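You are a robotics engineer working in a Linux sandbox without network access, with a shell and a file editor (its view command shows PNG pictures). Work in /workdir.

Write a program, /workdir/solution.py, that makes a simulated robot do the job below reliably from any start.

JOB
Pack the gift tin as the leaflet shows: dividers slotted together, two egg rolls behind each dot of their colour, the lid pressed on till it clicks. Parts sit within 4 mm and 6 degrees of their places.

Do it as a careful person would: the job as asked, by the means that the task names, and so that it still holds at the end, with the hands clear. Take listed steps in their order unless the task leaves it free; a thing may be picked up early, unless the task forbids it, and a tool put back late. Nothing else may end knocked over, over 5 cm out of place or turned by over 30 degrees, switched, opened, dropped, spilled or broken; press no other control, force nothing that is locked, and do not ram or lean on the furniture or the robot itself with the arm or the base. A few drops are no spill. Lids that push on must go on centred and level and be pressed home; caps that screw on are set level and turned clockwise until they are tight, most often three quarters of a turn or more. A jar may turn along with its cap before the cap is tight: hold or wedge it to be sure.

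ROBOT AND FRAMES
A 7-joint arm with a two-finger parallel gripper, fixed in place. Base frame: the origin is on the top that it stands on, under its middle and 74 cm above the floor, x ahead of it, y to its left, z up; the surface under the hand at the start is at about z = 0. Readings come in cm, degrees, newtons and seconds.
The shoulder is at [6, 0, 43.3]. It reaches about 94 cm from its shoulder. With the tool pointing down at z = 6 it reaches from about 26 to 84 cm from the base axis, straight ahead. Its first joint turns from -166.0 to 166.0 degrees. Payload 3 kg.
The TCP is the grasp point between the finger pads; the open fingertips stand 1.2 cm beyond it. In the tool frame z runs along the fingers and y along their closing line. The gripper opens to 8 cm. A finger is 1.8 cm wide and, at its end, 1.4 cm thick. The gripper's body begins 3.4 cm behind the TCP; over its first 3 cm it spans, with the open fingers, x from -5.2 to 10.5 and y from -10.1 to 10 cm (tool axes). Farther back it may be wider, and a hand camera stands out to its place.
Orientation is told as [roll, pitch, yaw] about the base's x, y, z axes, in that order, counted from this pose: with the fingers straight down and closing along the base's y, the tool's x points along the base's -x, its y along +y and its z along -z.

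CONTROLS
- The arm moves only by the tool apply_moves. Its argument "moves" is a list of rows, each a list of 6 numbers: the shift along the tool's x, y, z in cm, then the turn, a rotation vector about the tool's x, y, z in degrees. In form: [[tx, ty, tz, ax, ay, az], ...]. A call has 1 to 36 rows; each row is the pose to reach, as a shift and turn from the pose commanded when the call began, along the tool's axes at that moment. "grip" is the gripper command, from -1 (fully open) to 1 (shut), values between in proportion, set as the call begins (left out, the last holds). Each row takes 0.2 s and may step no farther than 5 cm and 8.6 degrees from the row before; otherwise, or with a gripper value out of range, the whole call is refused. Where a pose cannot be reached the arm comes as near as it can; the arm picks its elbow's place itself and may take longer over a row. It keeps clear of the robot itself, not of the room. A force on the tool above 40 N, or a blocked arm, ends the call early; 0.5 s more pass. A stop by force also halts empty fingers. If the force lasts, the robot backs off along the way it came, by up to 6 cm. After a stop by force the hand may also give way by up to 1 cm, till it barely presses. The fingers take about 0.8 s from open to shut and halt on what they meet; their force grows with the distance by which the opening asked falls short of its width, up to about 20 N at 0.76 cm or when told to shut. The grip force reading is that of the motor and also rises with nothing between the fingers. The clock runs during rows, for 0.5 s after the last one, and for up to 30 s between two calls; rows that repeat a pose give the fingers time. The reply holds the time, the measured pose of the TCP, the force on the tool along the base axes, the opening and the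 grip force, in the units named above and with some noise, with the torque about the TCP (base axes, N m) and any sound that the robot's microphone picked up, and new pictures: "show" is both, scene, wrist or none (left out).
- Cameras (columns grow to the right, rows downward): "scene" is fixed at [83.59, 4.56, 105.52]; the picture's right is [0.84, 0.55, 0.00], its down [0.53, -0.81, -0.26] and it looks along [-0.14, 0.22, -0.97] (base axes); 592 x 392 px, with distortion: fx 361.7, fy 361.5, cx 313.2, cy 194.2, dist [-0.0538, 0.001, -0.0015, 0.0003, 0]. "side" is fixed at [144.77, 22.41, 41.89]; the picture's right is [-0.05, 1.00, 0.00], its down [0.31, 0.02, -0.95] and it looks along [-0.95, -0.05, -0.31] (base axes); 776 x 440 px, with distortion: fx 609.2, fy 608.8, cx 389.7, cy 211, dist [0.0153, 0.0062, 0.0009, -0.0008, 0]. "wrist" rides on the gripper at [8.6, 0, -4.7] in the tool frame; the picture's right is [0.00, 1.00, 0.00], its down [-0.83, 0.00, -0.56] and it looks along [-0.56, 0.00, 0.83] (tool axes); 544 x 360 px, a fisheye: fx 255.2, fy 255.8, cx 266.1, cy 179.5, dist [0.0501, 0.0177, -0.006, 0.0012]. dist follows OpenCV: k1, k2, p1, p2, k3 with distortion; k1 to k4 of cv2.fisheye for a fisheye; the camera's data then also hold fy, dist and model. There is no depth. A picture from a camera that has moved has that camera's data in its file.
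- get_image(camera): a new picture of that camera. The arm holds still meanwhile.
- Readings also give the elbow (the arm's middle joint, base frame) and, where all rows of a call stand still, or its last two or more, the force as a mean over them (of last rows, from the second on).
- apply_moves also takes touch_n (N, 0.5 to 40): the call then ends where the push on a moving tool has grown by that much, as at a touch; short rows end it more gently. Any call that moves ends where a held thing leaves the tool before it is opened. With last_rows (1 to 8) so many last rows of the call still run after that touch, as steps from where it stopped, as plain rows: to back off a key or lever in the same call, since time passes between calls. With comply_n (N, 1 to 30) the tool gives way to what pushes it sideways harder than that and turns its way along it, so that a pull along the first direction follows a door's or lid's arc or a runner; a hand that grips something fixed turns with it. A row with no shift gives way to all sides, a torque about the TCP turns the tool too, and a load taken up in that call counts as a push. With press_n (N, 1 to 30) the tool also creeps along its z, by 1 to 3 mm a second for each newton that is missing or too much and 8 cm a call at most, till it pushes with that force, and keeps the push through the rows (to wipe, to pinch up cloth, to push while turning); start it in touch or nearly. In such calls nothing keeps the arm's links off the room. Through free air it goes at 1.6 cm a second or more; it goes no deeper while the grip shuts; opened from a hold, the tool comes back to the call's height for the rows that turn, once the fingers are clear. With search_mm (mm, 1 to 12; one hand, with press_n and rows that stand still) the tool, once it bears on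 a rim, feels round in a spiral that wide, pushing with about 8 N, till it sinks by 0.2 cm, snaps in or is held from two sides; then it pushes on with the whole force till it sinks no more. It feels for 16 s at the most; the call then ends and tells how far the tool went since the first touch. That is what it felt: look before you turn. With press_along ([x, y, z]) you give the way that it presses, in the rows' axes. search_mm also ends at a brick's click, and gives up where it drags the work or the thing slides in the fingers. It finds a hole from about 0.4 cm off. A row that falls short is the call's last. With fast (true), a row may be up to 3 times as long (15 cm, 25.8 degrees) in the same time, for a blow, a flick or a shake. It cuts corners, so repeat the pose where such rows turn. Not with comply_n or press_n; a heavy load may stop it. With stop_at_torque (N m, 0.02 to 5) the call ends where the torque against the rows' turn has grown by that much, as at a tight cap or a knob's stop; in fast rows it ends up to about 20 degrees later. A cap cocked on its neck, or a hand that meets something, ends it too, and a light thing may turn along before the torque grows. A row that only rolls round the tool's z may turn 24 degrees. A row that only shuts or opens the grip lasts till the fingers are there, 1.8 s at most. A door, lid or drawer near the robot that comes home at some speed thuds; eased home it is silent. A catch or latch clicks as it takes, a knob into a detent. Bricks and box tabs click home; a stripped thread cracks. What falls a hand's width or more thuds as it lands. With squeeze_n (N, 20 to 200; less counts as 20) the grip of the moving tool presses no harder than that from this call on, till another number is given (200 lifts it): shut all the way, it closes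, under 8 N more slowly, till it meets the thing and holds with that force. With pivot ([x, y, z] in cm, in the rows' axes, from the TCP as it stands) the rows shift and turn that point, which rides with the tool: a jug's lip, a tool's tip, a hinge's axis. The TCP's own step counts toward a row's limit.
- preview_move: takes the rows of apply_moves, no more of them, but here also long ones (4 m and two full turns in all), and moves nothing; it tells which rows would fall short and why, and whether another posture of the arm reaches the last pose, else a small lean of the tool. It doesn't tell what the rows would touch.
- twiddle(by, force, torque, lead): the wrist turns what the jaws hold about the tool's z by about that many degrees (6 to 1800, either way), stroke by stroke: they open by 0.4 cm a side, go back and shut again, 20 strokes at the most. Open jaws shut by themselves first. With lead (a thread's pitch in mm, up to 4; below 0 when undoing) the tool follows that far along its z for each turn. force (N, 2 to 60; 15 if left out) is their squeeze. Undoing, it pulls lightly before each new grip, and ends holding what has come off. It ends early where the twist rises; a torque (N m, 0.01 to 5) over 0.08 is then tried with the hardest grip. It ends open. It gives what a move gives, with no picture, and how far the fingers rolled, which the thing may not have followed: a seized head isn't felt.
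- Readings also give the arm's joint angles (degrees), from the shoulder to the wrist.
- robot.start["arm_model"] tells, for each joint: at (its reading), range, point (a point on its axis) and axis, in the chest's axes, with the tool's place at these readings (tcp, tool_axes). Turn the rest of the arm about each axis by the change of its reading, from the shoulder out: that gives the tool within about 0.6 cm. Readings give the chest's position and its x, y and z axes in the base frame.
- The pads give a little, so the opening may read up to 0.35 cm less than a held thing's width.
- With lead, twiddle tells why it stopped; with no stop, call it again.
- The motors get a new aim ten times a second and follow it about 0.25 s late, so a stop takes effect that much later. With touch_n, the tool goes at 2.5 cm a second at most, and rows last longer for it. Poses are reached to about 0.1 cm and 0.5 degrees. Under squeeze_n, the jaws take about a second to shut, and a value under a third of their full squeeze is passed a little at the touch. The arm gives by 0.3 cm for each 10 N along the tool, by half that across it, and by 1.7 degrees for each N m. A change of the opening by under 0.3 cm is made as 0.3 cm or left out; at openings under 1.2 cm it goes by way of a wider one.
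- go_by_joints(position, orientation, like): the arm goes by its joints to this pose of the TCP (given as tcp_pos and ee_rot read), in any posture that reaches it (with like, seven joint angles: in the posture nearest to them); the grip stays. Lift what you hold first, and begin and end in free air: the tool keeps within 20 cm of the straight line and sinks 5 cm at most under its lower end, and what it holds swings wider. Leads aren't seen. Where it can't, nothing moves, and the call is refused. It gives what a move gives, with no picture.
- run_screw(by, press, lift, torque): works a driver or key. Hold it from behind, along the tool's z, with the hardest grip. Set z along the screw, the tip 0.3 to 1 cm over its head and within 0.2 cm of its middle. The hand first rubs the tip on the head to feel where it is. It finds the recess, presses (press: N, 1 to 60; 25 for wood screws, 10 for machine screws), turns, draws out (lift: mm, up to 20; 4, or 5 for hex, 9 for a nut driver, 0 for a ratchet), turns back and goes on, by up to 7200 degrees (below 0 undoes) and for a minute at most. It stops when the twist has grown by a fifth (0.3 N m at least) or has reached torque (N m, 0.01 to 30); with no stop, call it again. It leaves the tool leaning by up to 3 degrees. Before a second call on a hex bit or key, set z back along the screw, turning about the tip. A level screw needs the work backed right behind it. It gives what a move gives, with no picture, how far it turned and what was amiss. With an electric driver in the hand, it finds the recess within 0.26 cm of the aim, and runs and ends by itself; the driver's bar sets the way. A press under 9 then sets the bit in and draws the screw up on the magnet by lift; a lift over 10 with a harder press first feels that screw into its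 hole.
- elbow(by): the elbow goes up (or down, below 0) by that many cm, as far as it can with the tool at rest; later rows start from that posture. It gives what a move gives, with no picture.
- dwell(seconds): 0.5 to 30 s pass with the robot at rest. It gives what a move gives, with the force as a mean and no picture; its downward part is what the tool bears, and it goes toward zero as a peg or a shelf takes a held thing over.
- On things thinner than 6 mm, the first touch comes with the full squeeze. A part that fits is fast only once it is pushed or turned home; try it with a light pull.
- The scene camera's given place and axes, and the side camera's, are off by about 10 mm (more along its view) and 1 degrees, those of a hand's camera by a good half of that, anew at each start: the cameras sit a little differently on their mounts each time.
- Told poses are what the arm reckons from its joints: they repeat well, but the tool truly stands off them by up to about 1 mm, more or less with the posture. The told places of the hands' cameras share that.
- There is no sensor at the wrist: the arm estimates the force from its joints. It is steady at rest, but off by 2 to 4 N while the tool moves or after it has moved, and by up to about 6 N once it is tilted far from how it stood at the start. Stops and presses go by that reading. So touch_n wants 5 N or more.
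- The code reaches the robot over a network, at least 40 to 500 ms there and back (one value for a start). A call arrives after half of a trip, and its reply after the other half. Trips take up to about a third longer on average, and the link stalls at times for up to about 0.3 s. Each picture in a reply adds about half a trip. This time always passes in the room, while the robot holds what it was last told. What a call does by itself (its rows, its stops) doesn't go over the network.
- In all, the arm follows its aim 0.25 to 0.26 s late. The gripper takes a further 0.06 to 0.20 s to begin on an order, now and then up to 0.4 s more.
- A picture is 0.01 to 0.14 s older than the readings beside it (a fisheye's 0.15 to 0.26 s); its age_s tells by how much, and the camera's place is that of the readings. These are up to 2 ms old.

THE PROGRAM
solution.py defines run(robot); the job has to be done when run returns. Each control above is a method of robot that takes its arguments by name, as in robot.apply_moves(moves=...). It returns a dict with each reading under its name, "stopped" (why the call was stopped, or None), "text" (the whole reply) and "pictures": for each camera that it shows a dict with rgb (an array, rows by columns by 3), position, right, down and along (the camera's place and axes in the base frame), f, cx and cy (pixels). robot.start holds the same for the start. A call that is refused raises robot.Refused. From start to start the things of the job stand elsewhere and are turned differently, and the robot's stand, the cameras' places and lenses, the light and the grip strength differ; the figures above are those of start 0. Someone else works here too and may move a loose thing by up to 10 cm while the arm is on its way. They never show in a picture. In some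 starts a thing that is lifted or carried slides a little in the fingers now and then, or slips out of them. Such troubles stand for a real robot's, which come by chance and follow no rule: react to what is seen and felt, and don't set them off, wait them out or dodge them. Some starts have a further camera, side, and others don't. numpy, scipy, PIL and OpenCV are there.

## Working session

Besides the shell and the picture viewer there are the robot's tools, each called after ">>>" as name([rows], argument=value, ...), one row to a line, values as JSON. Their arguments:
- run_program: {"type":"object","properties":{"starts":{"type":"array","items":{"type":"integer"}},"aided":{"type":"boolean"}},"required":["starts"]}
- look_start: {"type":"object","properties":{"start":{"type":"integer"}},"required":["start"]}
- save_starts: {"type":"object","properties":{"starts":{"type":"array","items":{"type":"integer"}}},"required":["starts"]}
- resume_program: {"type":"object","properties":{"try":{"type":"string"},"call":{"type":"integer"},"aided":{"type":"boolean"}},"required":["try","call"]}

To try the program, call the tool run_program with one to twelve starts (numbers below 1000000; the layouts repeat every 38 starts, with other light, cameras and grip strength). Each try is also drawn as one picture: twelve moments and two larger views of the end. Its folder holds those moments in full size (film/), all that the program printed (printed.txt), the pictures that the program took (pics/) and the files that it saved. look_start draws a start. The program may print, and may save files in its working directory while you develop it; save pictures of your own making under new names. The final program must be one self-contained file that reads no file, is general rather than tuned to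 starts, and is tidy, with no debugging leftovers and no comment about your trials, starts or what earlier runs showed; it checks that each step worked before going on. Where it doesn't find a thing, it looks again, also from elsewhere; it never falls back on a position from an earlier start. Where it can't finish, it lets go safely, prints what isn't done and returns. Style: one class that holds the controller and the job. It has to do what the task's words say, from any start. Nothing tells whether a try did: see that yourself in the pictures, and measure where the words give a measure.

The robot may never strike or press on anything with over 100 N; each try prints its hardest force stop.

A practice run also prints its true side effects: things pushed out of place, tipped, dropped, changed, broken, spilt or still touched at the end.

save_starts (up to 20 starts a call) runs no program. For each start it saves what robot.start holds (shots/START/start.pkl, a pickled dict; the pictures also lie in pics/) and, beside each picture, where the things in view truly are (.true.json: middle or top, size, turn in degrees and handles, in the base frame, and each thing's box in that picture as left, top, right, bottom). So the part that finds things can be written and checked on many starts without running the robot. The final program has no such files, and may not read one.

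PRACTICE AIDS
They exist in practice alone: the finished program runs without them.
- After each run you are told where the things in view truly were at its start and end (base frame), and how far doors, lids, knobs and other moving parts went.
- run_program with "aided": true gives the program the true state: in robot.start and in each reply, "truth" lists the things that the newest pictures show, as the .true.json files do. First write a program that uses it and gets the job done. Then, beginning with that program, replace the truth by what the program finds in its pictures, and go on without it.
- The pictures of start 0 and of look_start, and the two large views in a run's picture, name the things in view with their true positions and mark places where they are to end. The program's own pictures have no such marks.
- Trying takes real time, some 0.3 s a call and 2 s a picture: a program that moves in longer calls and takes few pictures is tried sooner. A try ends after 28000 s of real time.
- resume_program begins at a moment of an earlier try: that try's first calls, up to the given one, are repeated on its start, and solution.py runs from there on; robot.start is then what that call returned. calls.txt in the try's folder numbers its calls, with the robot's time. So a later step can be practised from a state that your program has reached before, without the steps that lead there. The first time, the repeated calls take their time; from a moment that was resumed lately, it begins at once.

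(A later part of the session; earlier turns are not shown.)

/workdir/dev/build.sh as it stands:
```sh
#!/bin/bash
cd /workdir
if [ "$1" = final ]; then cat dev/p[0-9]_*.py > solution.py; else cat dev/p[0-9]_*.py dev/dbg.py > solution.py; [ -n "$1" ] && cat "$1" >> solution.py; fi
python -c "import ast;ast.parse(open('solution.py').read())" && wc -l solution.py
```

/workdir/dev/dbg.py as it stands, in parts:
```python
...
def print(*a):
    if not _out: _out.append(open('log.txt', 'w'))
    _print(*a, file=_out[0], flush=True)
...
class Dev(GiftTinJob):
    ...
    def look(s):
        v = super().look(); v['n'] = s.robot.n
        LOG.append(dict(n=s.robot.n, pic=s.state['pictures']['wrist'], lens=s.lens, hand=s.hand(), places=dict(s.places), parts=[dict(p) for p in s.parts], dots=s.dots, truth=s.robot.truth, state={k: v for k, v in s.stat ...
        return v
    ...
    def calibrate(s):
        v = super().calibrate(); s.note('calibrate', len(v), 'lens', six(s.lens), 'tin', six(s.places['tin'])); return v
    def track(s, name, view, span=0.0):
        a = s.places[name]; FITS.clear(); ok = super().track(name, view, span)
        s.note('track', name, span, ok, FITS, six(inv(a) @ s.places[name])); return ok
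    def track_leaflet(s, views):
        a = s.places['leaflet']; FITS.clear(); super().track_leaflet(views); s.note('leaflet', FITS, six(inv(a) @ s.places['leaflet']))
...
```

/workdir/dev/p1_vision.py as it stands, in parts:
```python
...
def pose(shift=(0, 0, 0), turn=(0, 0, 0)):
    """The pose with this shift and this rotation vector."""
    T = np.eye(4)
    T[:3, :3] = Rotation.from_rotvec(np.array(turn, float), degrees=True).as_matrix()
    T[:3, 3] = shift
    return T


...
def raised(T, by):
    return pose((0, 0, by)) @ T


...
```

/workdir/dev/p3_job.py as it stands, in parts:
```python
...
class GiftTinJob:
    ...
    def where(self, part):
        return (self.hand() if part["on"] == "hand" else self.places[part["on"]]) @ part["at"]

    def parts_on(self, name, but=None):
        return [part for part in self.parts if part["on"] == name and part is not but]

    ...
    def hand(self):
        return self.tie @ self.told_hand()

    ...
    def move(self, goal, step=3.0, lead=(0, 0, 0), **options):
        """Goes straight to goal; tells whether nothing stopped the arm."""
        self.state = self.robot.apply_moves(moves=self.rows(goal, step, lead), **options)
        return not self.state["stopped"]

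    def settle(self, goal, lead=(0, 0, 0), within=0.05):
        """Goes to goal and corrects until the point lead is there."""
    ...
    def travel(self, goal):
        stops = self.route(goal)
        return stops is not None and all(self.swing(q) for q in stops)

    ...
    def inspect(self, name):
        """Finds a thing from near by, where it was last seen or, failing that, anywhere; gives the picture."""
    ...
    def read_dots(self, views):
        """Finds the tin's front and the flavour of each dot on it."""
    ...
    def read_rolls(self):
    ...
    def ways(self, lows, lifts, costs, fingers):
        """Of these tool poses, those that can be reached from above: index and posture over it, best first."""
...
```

```bash
cd /workdir; grep -hE '^roll|^   (air|on|tw)|REFUS' runs/013_start*/log.txt | cut -c1-420
```

```text
   air 2.060>2.05/0.1 2.040>2.05/0.1 1.960>1.94/0.0 1.955>1.98/0.0 1.949>1.91/0.0 1.940>1.94/0.0 1.860>1.91/0.1 1.849>1.84/0.1 1.840>1.80/0.0
   on 0 (1.949,) 1.94/1.1 1.91/0.0 2.02/0.0 1.94/0.1 1.94/0.0 1.91/0.1 1.98/0.0 1.94/0.0
   on 1 (2.2, 2.6, 2.04, 2.4, 1.949) 2.02/0.1,1.94/0.8 2.05/0.0,1.94/0.7 2.02/0.5,1.94/0.5 2.05/0.0,1.98/0.9 1.98/0.0,1.98/0.1 2.05/0.0,1.98/0.7 2.02/0.1,1.94/0.7 2.02/0.1,1.94/0.6
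   on 2 (2.3, 1.949) 1.94/0.0 1.94/1.2 1.98/0.1 1.94/1.1 1.98/0.1 1.94/0.9 1.98/0.0 1.94/0.1
   on 3 (2.04, 2.4, 1.949, 2.4, 1.849) 2.02/0.0,1.94/0.9,1.73/2.7 2.02/0.0,1.94/1.2,1.76/2.5 2.02/0.1,1.94/1.3,1.76/3.4 2.02/0.1,1.94/0.7,1.76/3.0 2.09/0.0,2.02/0.6,1.80/0.0 2.05/0.1,1.94/0.0,1.84/0.0 2.02/0.1,1.91/0.1,1.80/0.1 2.05/0.1,1.94/0.1,1.84/0.1
   on 4 (2.04, 3.4, 1.949) 2.02/0.0,1.94/1.2 2.09/0.1,1.98/0.1 2.05/0.0,1.98/1.1 2.09/0.1,1.98/0.6 2.02/0.1,1.94/0.8 2.05/0.1,1.98/0.8 2.09/0.1,1.98/0.3 2.02/0.0,1.94/0.2
   on 5 (1.949,) 1.94/0.5 2.02/0.0 1.94/0.5 1.94/0.7 1.94/1.1 1.94/0.5 1.98/0.1 1.94/0.8
   on 6 (2.2, 2.6, 2.04, 2.4, 1.949) 2.02/0.1,1.94/0.9 2.09/0.2,1.98/0.0 2.02/0.0,1.94/0.5 2.05/0.1,1.94/0.2 2.09/0.0,1.98/0.1 2.02/0.1,1.94/0.4 2.05/0.0,1.94/0.5 2.05/0.0,1.94/0.3
   on 7 (2.3, 1.949) 1.94/0.3 1.98/0.2 2.02/0.1 1.94/1.0 1.94/0.0 1.98/0.1 1.94/0.5 1.98/0.0
   on 8 (2.04, 2.4, 1.949, 2.4, 1.849) 2.02/0.0,2.02/0.0,1.84/1.4 2.02/0.2,1.94/0.6,1.84/0.0 2.09/0.0,1.98/0.0,1.87/0.0 2.02/0.1,1.94/0.0,1.84/0.0 2.05/0.0,1.94/0.0,1.84/0.0 2.02/0.1,1.91/0.1,1.80/0.1 2.02/0.1,2.02/0.0,1.91/0.0 2.05/0.0,1.94/0.0,1.87/0.1
   on 9 (2.04, 3.4, 1.949) 2.02/0.1,1.94/0.8 2.09/0.3,1.98/0.1 2.09/0.0,1.98/0.0 2.09/0.1,1.98/0.5 2.05/0.1,1.94/0.1 2.05/0.0,1.94/0.8 2.02/0.1,1.94/1.1 2.02/0.2,1.94/0.8
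   air 2.060>2.10/0.0 2.040>2.00/0.1 1.960>1.95/0.1 1.955>1.95/0.1 1.949>1.90/0.1 1.940>1.90/0.1 1.860>1.88/0.1 1.849>1.80/0.0 1.840>1.85/0.0
   on 0 (1.949,) 1.95/0.7 1.98/0.3 1.98/0.8 1.93/0.9 1.80/1.8 1.95/0.9 1.88/5.9 1.85/3.6
   on 1 (2.2, 2.6, 2.04, 2.4, 1.949) 2.05/0.1,1.98/0.1 2.02/0.1,1.95/0.4 2.05/0.0,1.95/0.5 2.10/0.0,2.00/0.1 2.05/0.1,1.98/0.2 2.10/0.1,2.00/0.1 2.05/0.2,1.98/0.3 2.05/0.0,1.98/0.5
   on 2 (2.3, 1.949) 1.93/0.7 1.93/0.8 1.93/0.5 1.95/0.0 1.93/0.2 2.00/0.0 1.95/0.1 1.95/0.7
   on 3 (2.04, 2.4, 1.949, 2.4, 1.849) 2.00/0.0,2.00/0.1,1.80/3.6 2.10/0.1,2.00/0.0,1.75/2.2 2.05/0.0,1.95/0.0,1.90/1.8 2.05/0.1,1.95/0.5,1.90/1.6 2.08/0.0,1.98/0.0,1.77/3.3 2.05/0.0,1.95/0.2,1.60/12.3 2.08/0.1,1.98/0.1,1.88/0.4 2.05/0.1,1.95/0.1,1.85/1.0
   on 4 (2.04, 3.4, 1.949) 2.02/0.1,1.98/0.7 2.08/0.2,2.00/0.6 2.05/0.1,1.98/0.2 2.05/0.0,1.98/0.5 2.02/0.1,1.98/0.7 2.02/0.2,1.95/1.5 2.08/0.1,2.00/0.3 2.08/0.1,1.98/0.3
   on 5 (1.949,) 2.00/0.6 2.08/0.1 1.98/1.0 2.00/0.1 2.00/0.2 1.52/12.3 1.98/0.1 1.93/0.1
   on 6 (2.2, 2.6, 2.04, 2.4, 1.949) 2.10/0.0,2.00/0.0 2.05/0.1,1.95/0.3 2.02/0.1,1.95/0.7 2.05/0.1,1.95/0.6 2.00/0.0,1.95/1.3 2.05/0.1,1.95/0.3 2.02/0.2,1.95/0.7 2.02/0.1,1.95/0.7
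   on 7 (2.3, 1.949) 1.95/1.7 2.00/0.0 1.95/0.1 1.98/0.0 1.93/0.5 1.95/0.4 1.98/0.1 1.95/0.5
   on 8 (2.04, 2.4, 1.949, 2.4, 1.849) 2.00/0.4,1.95/0.5,1.90/1.2 2.08/0.1,1.80/1.7,1.88/1.6 2.05/0.1,1.95/0.1,1.90/1.0 2.02/0.0,1.98/1.2,1.80/6.0 2.10/0.0,2.00/0.2,1.90/0.2 2.05/0.0,1.95/0.1,1.85/0.1 2.10/0.1,2.00/0.2,1.90/0.0 2.08/0.0,1.98/0.0,1.88/0.0
   on 9 (2.04, 3.4, 1.949) 2.05/0.0,1.95/0.2 2.02/0.0,1.95/0.4 2.05/0.0,1.98/0.3 2.10/0.1,2.00/0.3 2.05/0.1,1.98/0.5 2.10/0.1,2.00/0.1 2.02/0.1,1.98/1.0 2.10/0.0,2.00/0.2
```

```bash
cd /workdir; cat > dev/x1.py <<'E'
VERB = False
class Dev2(Dev):
    def grip(s, w, n=1, **k):
        s.state = s.robot.apply_moves(moves=[[0] * 6] * n, grip=1 - w / 4, **k); s.opening = w
        return '%.2f/%.1f' % (s.state['grip_width'], s.state['gripper_force'])
    def watch(s, w0, w):
        s.grip(w0); t0 = s.state['clock']; s.sg = -getattr(s, 'sg', 1); out = []
        for i in range(3):
            o = s.robot.apply_moves(moves=[[0, 0, 0.11 * s.sg, 0, 0, 0]], grip=1 - w / 4) if i == 0 else s.robot.dwell(seconds=0.5)
            out.append('%.1f:%.2f/%.1f%s' % (o['clock'] - t0, o['grip_width'], o['gripper_force'], '*' * bool(o['stopped']))); t0 = o['clock']
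        s.state = o; s.opening = w
        return ' '.join(out)
    def work(s):
        views = s.calibrate(); s.read_dots(views); s.track_leaflet(views); s.inspect('rack'); s.read_rolls()
        rolls = s.parts_on('block')
        for w0 in (8, 7, 6, 4): print('   air', w0, ' | '.join(s.watch(w0, 1.7) for _ in range(3)))
        for i, part in enumerate(rolls):
            costs, grasps = zip(*s.grasps('roll')); src = s.where(part); s.grip(8)
            for k, q in s.ways([src @ G for G in grasps], [10] * len(grasps), costs, 8):
                if s.travel(q): break
            s.track('block', s.look()); goal = s.where(part) @ grasps[k]
            s.settle(raised(goal, 2.7), within=0.1); s.settle(goal)
            w0, w = (8, 7, 6, 5, 3.4)[i % 5], (1.6, 1.8)[i // 5]
            print('   on', i, w0, w, ' | '.join(s.watch(w0, w) for _ in range(6)))
            s.grip(3.4); s.move(raised(s.hand(), 10))
Dev = Dev2
E
dev/build.sh dev/x1.py
```

```text
1134 solution.py
```

>>> run_program(starts=[25], aided=true)

```text
start 25: the program ran to its end; ended at 498 s after 391 calls; force stops 0; side effects: gt roll0 broken; gt roll2 broken; gt roll3 broken; gt roll4 broken; gt roll5 broken; gt roll6 broken; picture: runs/014_start25/film.png
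truly, at the start (base frame, cm): long divider middle [24.7, 25.7, 5.1], turned 5.0 degrees; short divider middle [19.2, 16.7, 5.1], turned 95.0 degrees; short divider middle [23.4, 17.0, 5.1], turned 95.0 degrees; short divider middle [27.6, 17.4, 5.1], turned 95.0 degrees; short divider middle [31.8, 17.8, 5.1], turned 95.0 degrees; plain egg roll middle [76.8, 19.5, 5.1], turned -100.0 degrees; plain egg roll middle [71.4, 15.0, 5.1], turned -53.0 degrees; cocoa egg roll middle [85.0, 12.7, 5.1], turned -6.0 degrees; cocoa egg roll middle [67.7, 21.1, 5.1], turned 41.0 degrees; green tea egg roll middle [66.8, 15.7, 5.1], turned 88.0 degrees; green tea egg roll middle [81.3, 18.8, 5.1], turned 135.0 degrees; strawberry egg roll middle [75.9, 14.2, 5.1], turned -178.0 degrees; strawberry egg roll middle [85.9, 18.0, 5.1], turned -131.0 degrees; black sesame egg roll middle [72.3, 20.3, 5.1], turned -84.0 degrees; black sesame egg roll middle [80.4, 13.4, 5.1], turned -37.0 degrees; gift tin lid middle [25.0, 43.2, 2.2], turned 5.0 degrees
truly, at the end (base frame, cm): long divider middle [24.7, 25.7, 5.1], turned 5.0 degrees; short divider middle [19.2, 16.7, 5.1], turned 95.0 degrees; short divider middle [23.4, 17.0, 5.1], turned 95.0 degrees; short divider middle [27.6, 17.4, 5.1], turned 95.0 degrees; short divider middle [31.8, 17.8, 5.1], turned 95.0 degrees; plain egg roll middle [76.8, 19.5, 5.1], turned -100.0 degrees; plain egg roll middle [71.4, 15.0, 5.1], turned -52.0 degrees; cocoa egg roll middle [85.0, 12.7, 5.1], turned -5.0 degrees; cocoa egg roll middle [67.8, 21.1, 5.1], turned 42.0 degrees; green tea egg roll middle [66.9, 15.8, 5.1], turned 88.0 degrees; green tea egg roll middle [81.3, 18.7, 5.1], turned 135.0 degrees; strawberry egg roll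 middle [75.9, 14.2, 5.1], turned -178.0 degrees; strawberry egg roll middle [85.9, 18.0, 5.1], turned -131.0 degrees; black sesame egg roll middle [72.2, 20.3, 5.1], turned -83.0 degrees; black sesame egg roll middle [80.5, 13.4, 5.1], turned -36.0 degrees; gift tin lid middle [25.0, 43.2, 2.2], turned 5.0 degrees
```

```bash
cd /workdir; grep -hE '^roll|^   (air|on|tw)|REFUS' runs/014_start*/log.txt | cut -c1-420
```

```text
   air 8 1.3:1.73/0.1 1.1:1.73/0.1 1.1:1.73/0.1 | 1.3:1.66/0.2 1.0:1.66/0.0 1.1:1.66/0.0 | 1.3:1.76/0.0 1.1:1.76/0.0 1.1:1.76/0.0
   air 7 1.4:1.66/0.1 1.1:1.66/0.0 1.0:1.66/0.0 | 1.3:1.66/0.1 1.1:1.66/0.0 1.0:1.66/0.0 | 1.3:1.73/0.1 1.1:1.73/0.1 1.1:1.73/0.2
   air 6 1.3:1.73/0.1 1.1:1.73/0.1 1.0:1.73/0.0 | 1.3:1.73/0.0 1.1:1.73/0.0 1.0:1.73/0.0 | 1.3:1.73/0.0 1.1:1.73/0.0 1.1:1.73/0.1
   air 4 1.3:1.73/0.0 1.1:1.73/0.2 1.1:1.73/0.0 | 1.3:1.73/0.1 1.0:1.73/0.0 1.1:1.73/0.1 | 1.3:1.73/0.1 1.1:1.73/0.0 1.0:1.73/0.0
   on 0 8 1.6 1.5:1.51/7.9* 1.0:1.51/8.2 1.1:1.51/7.6 | 1.5:1.55/7.2* 1.1:1.55/6.9 1.1:1.55/6.8 | 1.3:1.48/25.3 1.0:1.58/0.0 1.1:1.58/0.1 | 1.3:1.66/0.0 1.1:1.66/0.0 1.0:1.66/0.1 | 1.3:1.58/0.1 1.1:1.58/0.0 1.1:1.58/0.0 | 1.3:1.58/0.3 1.1:1.58/0.4 1.1:1.58/0.1
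   on 1 7 1.6 1.3:1.15/15.5* 1.1:1.55/0.1 1.2:1.55/0.1 | 1.3:1.55/0.1 1.0:1.55/0.0 1.1:1.55/0.1 | 1.3:1.58/0.1 1.1:1.58/0.0 1.0:1.58/0.1 | 1.3:1.66/0.1 1.1:1.66/0.0 1.1:1.66/0.1 | 1.3:1.58/0.2 1.1:1.58/0.0 1.1:1.58/0.0 | 1.3:1.62/0.2 1.0:1.62/0.0 1.1:1.62/0.1
   on 2 6 1.6 1.3:1.55/7.6* 1.0:1.51/6.4 1.1:1.51/6.5 | 1.4:1.19/16.5* 1.0:1.58/0.1 1.1:1.58/0.0 | 1.3:1.58/0.0 1.1:1.58/0.0 1.1:1.58/0.0 | 1.3:1.55/0.0 1.1:1.55/0.1 1.1:1.55/0.1 | 1.3:1.58/0.0 1.0:1.58/0.2 1.1:1.58/0.0 | 1.3:1.58/0.1 1.1:1.58/0.1 1.0:1.58/0.1
   on 3 5 1.6 1.4:1.15/15.5* 1.1:1.58/0.2 1.2:1.58/0.0 | 1.3:1.58/0.1 1.1:1.58/0.1 1.1:1.58/0.0 | 1.3:1.58/0.1 1.0:1.58/0.1 1.1:1.58/0.0 | 1.3:1.58/0.1 1.1:1.58/0.1 1.0:1.58/0.0 | 1.3:1.58/0.1 1.1:1.58/0.1 1.1:1.58/0.0 | 1.3:1.58/0.0 1.1:1.58/0.1 1.0:1.58/0.1
   on 4 3.4 1.6 1.4:1.15/14.7* 1.1:1.58/0.0 1.0:1.58/0.0 | 1.4:1.58/0.1 1.0:1.58/0.0 1.1:1.58/0.1 | 1.3:1.58/0.0 1.1:1.58/0.0 1.1:1.58/0.2 | 1.2:1.58/0.2 1.1:1.58/0.0 1.1:1.58/0.1 | 1.3:1.58/0.1 1.0:1.58/0.0 1.1:1.58/0.1 | 1.3:1.58/0.0 1.1:1.58/0.0 1.1:1.58/0.1
   on 5 8 1.8 1.6:1.76/1.7* 1.1:1.84/0.0 1.0:1.84/0.1 | 0.8:1.80/0.1 1.1:1.80/0.2 1.1:1.80/0.1 | 1.3:1.84/0.0 1.0:1.84/0.1 1.1:1.84/0.0 | 1.3:1.80/0.1 1.1:1.80/0.1 1.1:1.80/0.0 | 1.2:1.76/0.0 1.1:1.76/0.1 1.1:1.76/0.0 | 1.3:1.80/0.1 1.0:1.80/0.0 1.2:1.80/0.1
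   on 6 7 1.8 1.2:1.73/2.7 1.1:1.73/3.4 1.1:1.73/3.1 | 1.4:1.76/2.3* 1.0:1.76/2.3 1.1:1.76/2.4 | 1.4:1.73/3.0* 1.1:1.73/3.4 1.1:1.73/2.8 | 1.3:1.84/1.8 1.1:1.84/1.9 1.1:1.84/1.5 | 1.3:1.84/1.9 1.1:1.84/1.8 1.0:1.84/1.7 | 1.3:1.84/4.9 1.1:1.76/2.5 1.1:1.76/3.3
   on 7 6 1.8 1.3:1.84/2.0 1.0:1.84/2.4 1.1:1.84/1.8 | 1.3:1.73/2.2 1.1:1.73/2.8 1.1:1.73/2.7 | 1.4:1.30/13.3* 1.0:1.76/0.0 1.1:1.76/0.0 | 1.3:1.84/0.1 1.1:1.84/0.0 1.1:1.84/0.0 | 1.4:1.84/0.0 1.0:1.84/0.1 1.1:1.84/0.1 | 1.3:1.80/0.1 1.0:1.80/0.0 1.1:1.80/0.1
   on 8 5 1.8 1.4:1.80/1.5* 1.1:1.80/1.5 1.1:1.80/1.8 | 0.8:1.80/4.0 1.1:1.76/2.2 1.0:1.76/2.3 | 1.3:1.76/2.3 1.1:1.76/2.4 1.1:1.76/2.5 | 1.3:1.73/3.1 1.1:1.73/3.5 1.1:1.73/2.3 | 1.3:1.76/2.1 1.0:1.76/2.2 1.1:1.76/2.0 | 1.3:1.80/1.5 1.1:1.80/1.9 1.0:1.80/2.1
   on 9 3.4 1.8 1.3:1.73/2.6 1.0:1.73/2.6 1.1:1.73/2.0 | 1.3:1.76/2.4* 1.1:1.73/2.7 1.0:1.73/2.6 | 1.3:1.73/2.6* 1.1:1.73/2.8 1.1:1.73/2.1 | 1.3:1.30/14.0 1.1:1.84/0.1 1.0:1.84/0.0 | 1.3:1.84/0.0 1.1:1.84/0.0 1.1:1.84/0.1 | 1.3:1.84/0.1 1.1:1.84/0.0 1.1:1.84/0.1
```

```bash
cd /workdir; cat > dev/x1.py <<'E'
VERB = False
class Dev2(Dev):
    def grip(s, w, n=1, **k):
        t = s.state['clock']
        s.state = s.robot.apply_moves(moves=[[0] * 6] * n, grip=1 - w / 4, **k); s.opening = w; s.dt = s.state['clock'] - t
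        return '%.2f/%.1f' % (s.state['grip_width'], s.state['gripper_force'])
    def work(s):
        rng = np.random.default_rng(1)
        views = s.calibrate(); s.read_dots(views); s.track_leaflet(views); s.inspect('rack'); s.read_rolls()
        rolls = s.parts_on('block')
        for w0 in (0, 1.0, 5, 6): print('   air', w0, ' '.join((s.grip(w0), s.grip(3.4), s.grip(1.9))[2] for _ in range(7)))
        for i, part in enumerate(rolls):
            costs, grasps = zip(*s.grasps('roll')); src = s.where(part); s.grip(3.4)
            for k, q in s.ways([src @ G for G in grasps], [10] * len(grasps), costs, 3.4):
                if s.travel(q): break
            s.track('block', s.look()); goal = s.where(part) @ grasps[k]
            out = []
            for rep in range(5):
                s.move(raised(goal, 3.0)); s.grip(8); s.grip(1.9); r = s.state['grip_width']; s.grip(3.4)
                s.move(goal @ pose((0, rng.uniform(-0.07, 0.07), 0)))
                a = s.grip(r + 0.11); s.grip(2.4); b = s.grip(r + 0.01); dt = s.dt
                out.append('%.2f:%s,%s,%.1fs' % (r, a, b, dt)); s.grip(3.4)
            print('   on', i, ' '.join(out))
            s.move(raised(s.hand(), 10))
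Dev = Dev2
E
dev/build.sh dev/x1.py
```

```text
1133 solution.py
```

>>> run_program(starts=[25,36], aided=true)

```text
start 25: the program ran to its end; ended at 706 s after 595 calls; force stops 0; side effects: gt roll1 broken; gt roll2 broken; gt roll4 broken; gt roll5 broken; gt roll7 broken; gt roll8 broken; picture: runs/015_start25/film.png
truly, at the start (base frame, cm): long divider middle [24.7, 25.7, 5.1], turned 5.0 degrees; short divider middle [19.2, 16.7, 5.1], turned 95.0 degrees; short divider middle [23.4, 17.0, 5.1], turned 95.0 degrees; short divider middle [27.6, 17.4, 5.1], turned 95.0 degrees; short divider middle [31.8, 17.8, 5.1], turned 95.0 degrees; plain egg roll middle [76.8, 19.5, 5.1], turned -100.0 degrees; plain egg roll middle [71.4, 15.0, 5.1], turned -53.0 degrees; cocoa egg roll middle [85.0, 12.7, 5.1], turned -6.0 degrees; cocoa egg roll middle [67.7, 21.1, 5.1], turned 41.0 degrees; green tea egg roll middle [66.8, 15.7, 5.1], turned 88.0 degrees; green tea egg roll middle [81.3, 18.8, 5.1], turned 135.0 degrees; strawberry egg roll middle [75.9, 14.2, 5.1], turned -178.0 degrees; strawberry egg roll middle [85.9, 18.0, 5.1], turned -131.0 degrees; black sesame egg roll middle [72.3, 20.3, 5.1], turned -84.0 degrees; black sesame egg roll middle [80.4, 13.4, 5.1], turned -37.0 degrees; gift tin lid middle [25.0, 43.2, 2.2], turned 5.0 degrees
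truly, at the end (base frame, cm): long divider middle [24.7, 25.7, 5.1], turned 5.0 degrees; short divider middle [19.2, 16.7, 5.1], turned 95.0 degrees; short divider middle [23.4, 17.0, 5.1], turned 95.0 degrees; short divider middle [27.6, 17.4, 5.1], turned 95.0 degrees; short divider middle [31.8, 17.8, 5.1], turned 95.0 degrees; plain egg roll middle [76.8, 19.5, 5.1], turned -100.0 degrees; plain egg roll middle [71.3, 14.9, 5.1], turned -53.0 degrees; cocoa egg roll middle [85.0, 12.7, 5.1], turned -5.0 degrees; cocoa egg roll middle [67.7, 21.1, 5.1], turned 42.0 degrees; green tea egg roll middle [66.9, 15.8, 5.1], turned 89.0 degrees; green tea egg roll middle [81.3, 18.7, 5.1], turned 135.0 degrees; strawberry egg roll middle [75.9, 14.3, 5.1], turned -175.0 degrees; strawberry egg roll middle [85.9, 18.0, 5.1], turned -131.0 degrees; black sesame egg roll middle [72.3, 20.3, 5.1], turned -84.0 degrees; black sesame egg roll middle [80.4, 13.4, 5.1], turned -37.0 degrees; gift tin lid middle [25.0, 43.2, 2.2], turned 5.0 degrees

start 36: the program ran to its end; ended at 828 s after 591 calls; force stops 0; side effects: none; picture: runs/015_start36/film.png
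truly, at the start (base frame, cm): long divider middle [28.0, 62.7, 5.1], turned -72.0 degrees; short divider middle [18.0, 66.1, 5.1], turned 18.0 degrees; short divider middle [19.2, 62.2, 5.1], turned 18.0 degrees; short divider middle [20.5, 58.2, 5.1], turned 18.0 degrees; short divider middle [21.8, 54.2, 5.1], turned 18.0 degrees; plain egg roll middle [36.6, 6.2, 5.1], turned 166.0 degrees; plain egg roll middle [32.5, 12.0, 5.1], turned -147.0 degrees; cocoa egg roll middle [29.2, -1.4, 5.1], turned -100.0 degrees; cocoa egg roll middle [38.9, 15.1, 5.1], turned -53.0 degrees; green tea egg roll middle [33.6, 16.4, 5.1], turned -6.0 degrees; green tea egg roll middle [35.5, 1.7, 5.1], turned 41.0 degrees; strawberry egg roll middle [31.4, 7.5, 5.1], turned 88.0 degrees; strawberry egg roll middle [34.4, -2.7, 5.1], turned 135.0 degrees; black sesame egg roll middle [37.7, 10.6, 5.1], turned -178.0 degrees; black sesame egg roll middle [30.3, 3.0, 5.1], turned -131.0 degrees; gift tin lid middle [42.5, 53.6, 2.2], turned -87.0 degrees
truly, at the end (base frame, cm): long divider middle [28.0, 62.7, 5.1], turned -72.0 degrees; short divider middle [18.0, 66.1, 5.1], turned 18.0 degrees; short divider middle [19.2, 62.2, 5.1], turned 18.0 degrees; short divider middle [20.5, 58.2, 5.1], turned 18.0 degrees; short divider middle [21.8, 54.2, 5.1], turned 18.0 degrees; plain egg roll middle [36.6, 6.2, 5.1], turned 166.0 degrees; plain egg roll middle [32.5, 12.1, 5.1], turned -147.0 degrees; cocoa egg roll middle [29.3, -1.3, 5.1], turned -100.0 degrees; cocoa egg roll middle [38.8, 15.2, 5.1], turned -53.0 degrees; green tea egg roll middle [33.5, 16.5, 5.1], turned -7.0 degrees; green tea egg roll middle [35.5, 1.7, 5.1], turned 42.0 degrees; strawberry egg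 roll middle [31.4, 7.5, 5.1], turned 89.0 degrees; strawberry egg roll middle [34.4, -2.8, 5.1], turned 135.0 degrees; black sesame egg roll middle [37.7, 10.7, 5.1], turned -179.0 degrees; black sesame egg roll middle [30.3, 3.1, 5.1], turned -132.0 degrees; gift tin lid middle [42.5, 53.6, 2.2], turned -87.0 degrees
```

```bash
cd /workdir; grep -hE '^roll|^   (air|on|tw)|REFUS' runs/015_start*/log.txt | cut -c1-420
```

```text
   air 0 1.91/0.0 1.91/0.0 1.91/0.0 1.91/0.1 1.91/0.0 1.91/0.0 1.91/0.1
   air 1.0 1.91/0.0 1.91/0.0 1.91/0.1 1.91/0.1 1.91/0.1 1.91/0.0 1.91/0.1
   air 5 1.91/0.1 1.91/0.1 1.91/0.1 1.91/0.0 1.91/0.1 1.91/0.0 1.91/0.0
   air 6 1.87/0.1 1.91/0.1 1.91/0.0 1.87/0.0 1.91/0.1 1.87/0.0 1.84/0.0
   on 0 1.94:2.05/0.0,1.98/0.8,5.6s 1.87:1.98/0.6,1.76/2.9,1.2s 1.84:1.94/0.3,1.73/2.6,1.3s 1.91:2.02/0.1,1.91/0.0,1.6s 1.94:2.02/0.1,1.94/0.0,1.0s
   on 1 1.94:2.05/0.0,1.94/0.9,1.0s 1.87:1.98/1.0,1.94/0.0,1.7s 1.84:1.94/0.0,1.84/0.1,0.9s 1.91:2.02/0.0,1.91/0.1,1.0s 1.87:1.98/0.1,1.87/0.0,0.9s
   on 2 1.94:2.02/0.0,1.94/0.2,1.0s 1.87:1.98/0.1,1.94/1.5,1.0s 1.94:2.02/0.1,1.94/0.1,0.9s 1.94:2.05/0.0,1.94/0.1,1.0s 1.94:2.05/0.0,1.94/0.1,1.0s
   on 3 1.91:2.02/0.2,1.94/0.6,1.0s 1.94:2.05/0.1,1.94/0.1,1.0s 1.84:1.98/0.9,1.84/0.0,1.7s 1.87:1.94/0.0,1.87/0.0,1.0s 1.91:2.02/0.0,1.91/0.2,1.0s
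   on 4 1.87:1.98/0.4,1.73/2.5,1.2s 1.87:2.02/0.2,1.76/2.7,1.0s 1.91:2.02/0.1,1.94/0.1,1.7s 1.84:1.94/0.1,1.84/0.0,1.0s 1.84:1.94/0.1,1.84/0.1,1.0s
   on 5 1.84:1.98/0.2,1.73/2.5,1.2s 1.91:2.02/0.0,1.94/0.2,0.9s 1.87:1.98/0.7,1.84/0.1,1.7s 1.84:1.94/0.1,1.84/0.0,0.9s 1.91:2.02/0.1,1.91/0.0,1.0s
   on 6 1.91:2.02/0.1,1.94/2.4,0.9s 1.87:1.98/0.3,1.91/1.4,1.0s 1.87:1.94/0.6,1.91/1.0,1.0s 1.87:1.98/0.0,1.94/1.9,0.9s 1.87:1.98/0.0,1.87/0.1,1.7s
   on 7 1.87:1.98/0.2,1.91/1.9,1.0s 1.91:2.02/0.0,1.94/0.0,0.9s 1.84:1.94/0.3,1.73/2.8,0.8s 1.84:1.94/0.1,1.73/3.2,1.2s 1.84:1.94/0.2,1.73/4.0,1.0s
   on 8 1.87:1.94/0.1,1.91/1.7,1.2s 1.87:1.98/0.0,1.94/0.1,1.9s 1.91:2.02/0.0,1.91/0.2,1.0s 1.87:1.98/0.0,1.87/0.1,1.0s 1.94:2.05/0.1,1.94/0.0,1.0s
   on 9 1.87:1.98/0.4,1.76/2.9,0.9s 1.87:1.98/0.1,1.73/2.6,1.2s 1.91:2.02/0.1,1.94/1.1,1.2s 1.91:2.02/0.1,1.94/0.0,1.7s 1.87:1.98/0.0,1.87/0.1,1.0s
   air 0 1.90/0.2 1.90/0.1 1.90/0.1 1.90/0.1 1.90/0.0 1.90/0.1 1.90/0.0
   air 1.0 1.90/0.0 1.90/0.1 1.90/0.0 1.90/0.0 1.90/0.1 1.90/0.0 1.90/0.1
   air 5 1.90/0.1 1.90/0.1 1.90/0.0 1.90/0.1 1.90/0.1 1.90/0.2 1.90/0.0
   air 6 1.88/0.0 1.88/0.0 1.85/0.1 1.85/0.1 1.88/0.0 1.88/0.1 1.93/0.0
   on 0 1.85:1.98/0.4,1.90/0.9,1.2s 1.90:2.00/0.0,1.95/1.0,1.2s 1.93:2.02/0.0,1.98/0.9,1.2s 1.85:1.98/0.9,1.93/1.3,1.4s 1.85:2.00/0.9,1.65/14.4,1.2s
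   on 1 1.90:2.00/0.0,1.93/0.8,1.3s 1.85:1.98/0.1,1.93/1.7,1.1s 1.95:2.05/0.1,1.98/0.1,1.2s 1.90:2.00/0.0,1.95/1.2,1.2s 1.85:1.98/0.2,1.93/1.2,1.3s
   on 2 1.90:2.00/0.1,1.93/0.5,1.2s 1.88:1.98/0.1,1.93/1.2,1.2s 1.90:2.00/0.1,1.93/0.7,1.2s 1.85:1.95/0.3,1.93/1.2,1.2s 1.90:2.00/0.1,1.93/0.7,1.2s
   on 3 1.85:1.95/0.1,1.90/1.8,1.0s 1.95:2.05/0.1,1.95/0.1,1.2s 1.95:2.05/0.0,1.95/0.1,1.2s 1.90:2.00/0.1,1.93/0.4,1.2s 1.88:1.98/0.1,1.93/1.2,1.2s
   on 4 1.93:2.02/0.1,1.95/0.8,1.2s 1.90:2.00/0.1,1.95/0.3,1.2s 1.90:2.00/0.1,1.95/1.3,1.2s 1.88:2.00/0.5,1.93/0.8,1.3s 1.90:2.00/0.0,1.93/0.2,1.2s
   on 5 1.93:2.02/0.0,1.98/0.6,1.2s 1.88:2.00/0.2,1.93/0.8,1.2s 1.88:2.00/0.4,1.93/0.9,1.3s 1.95:2.05/0.1,1.98/0.7,1.2s 1.90:2.02/0.0,1.95/0.5,1.2s
   on 6 1.90:2.00/0.0,1.93/0.1,1.2s 1.90:2.00/0.1,1.95/0.3,1.2s 1.88:1.98/0.1,1.93/0.8,1.1s 1.85:1.95/0.1,1.90/0.9,1.3s 1.88:1.98/0.0,1.93/1.0,1.3s
   on 7 1.90:2.00/0.1,1.95/0.9,1.2s 1.85:1.95/0.3,1.93/0.9,1.3s 1.85:1.95/0.0,1.93/1.4,1.3s 1.88:1.98/0.1,1.93/1.0,1.3s 1.90:2.00/0.1,1.95/1.4,1.2s
   on 8 1.90:2.00/0.1,1.95/0.7,1.2s 1.88:2.00/0.2,1.93/0.6,1.3s 1.95:2.05/0.1,1.98/1.3,1.2s 1.95:2.05/0.0,2.00/1.2,1.2s 1.90:2.02/0.2,1.95/0.2,1.2s
   on 9 1.85:1.98/0.0,1.80/6.0,1.2s 1.85:1.98/0.3,1.90/0.5,1.3s 1.90:2.00/0.3,1.93/1.0,1.2s 1.93:2.02/0.1,1.95/1.1,1.2s 1.85:1.98/0.1,1.90/0.5,1.2s
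```

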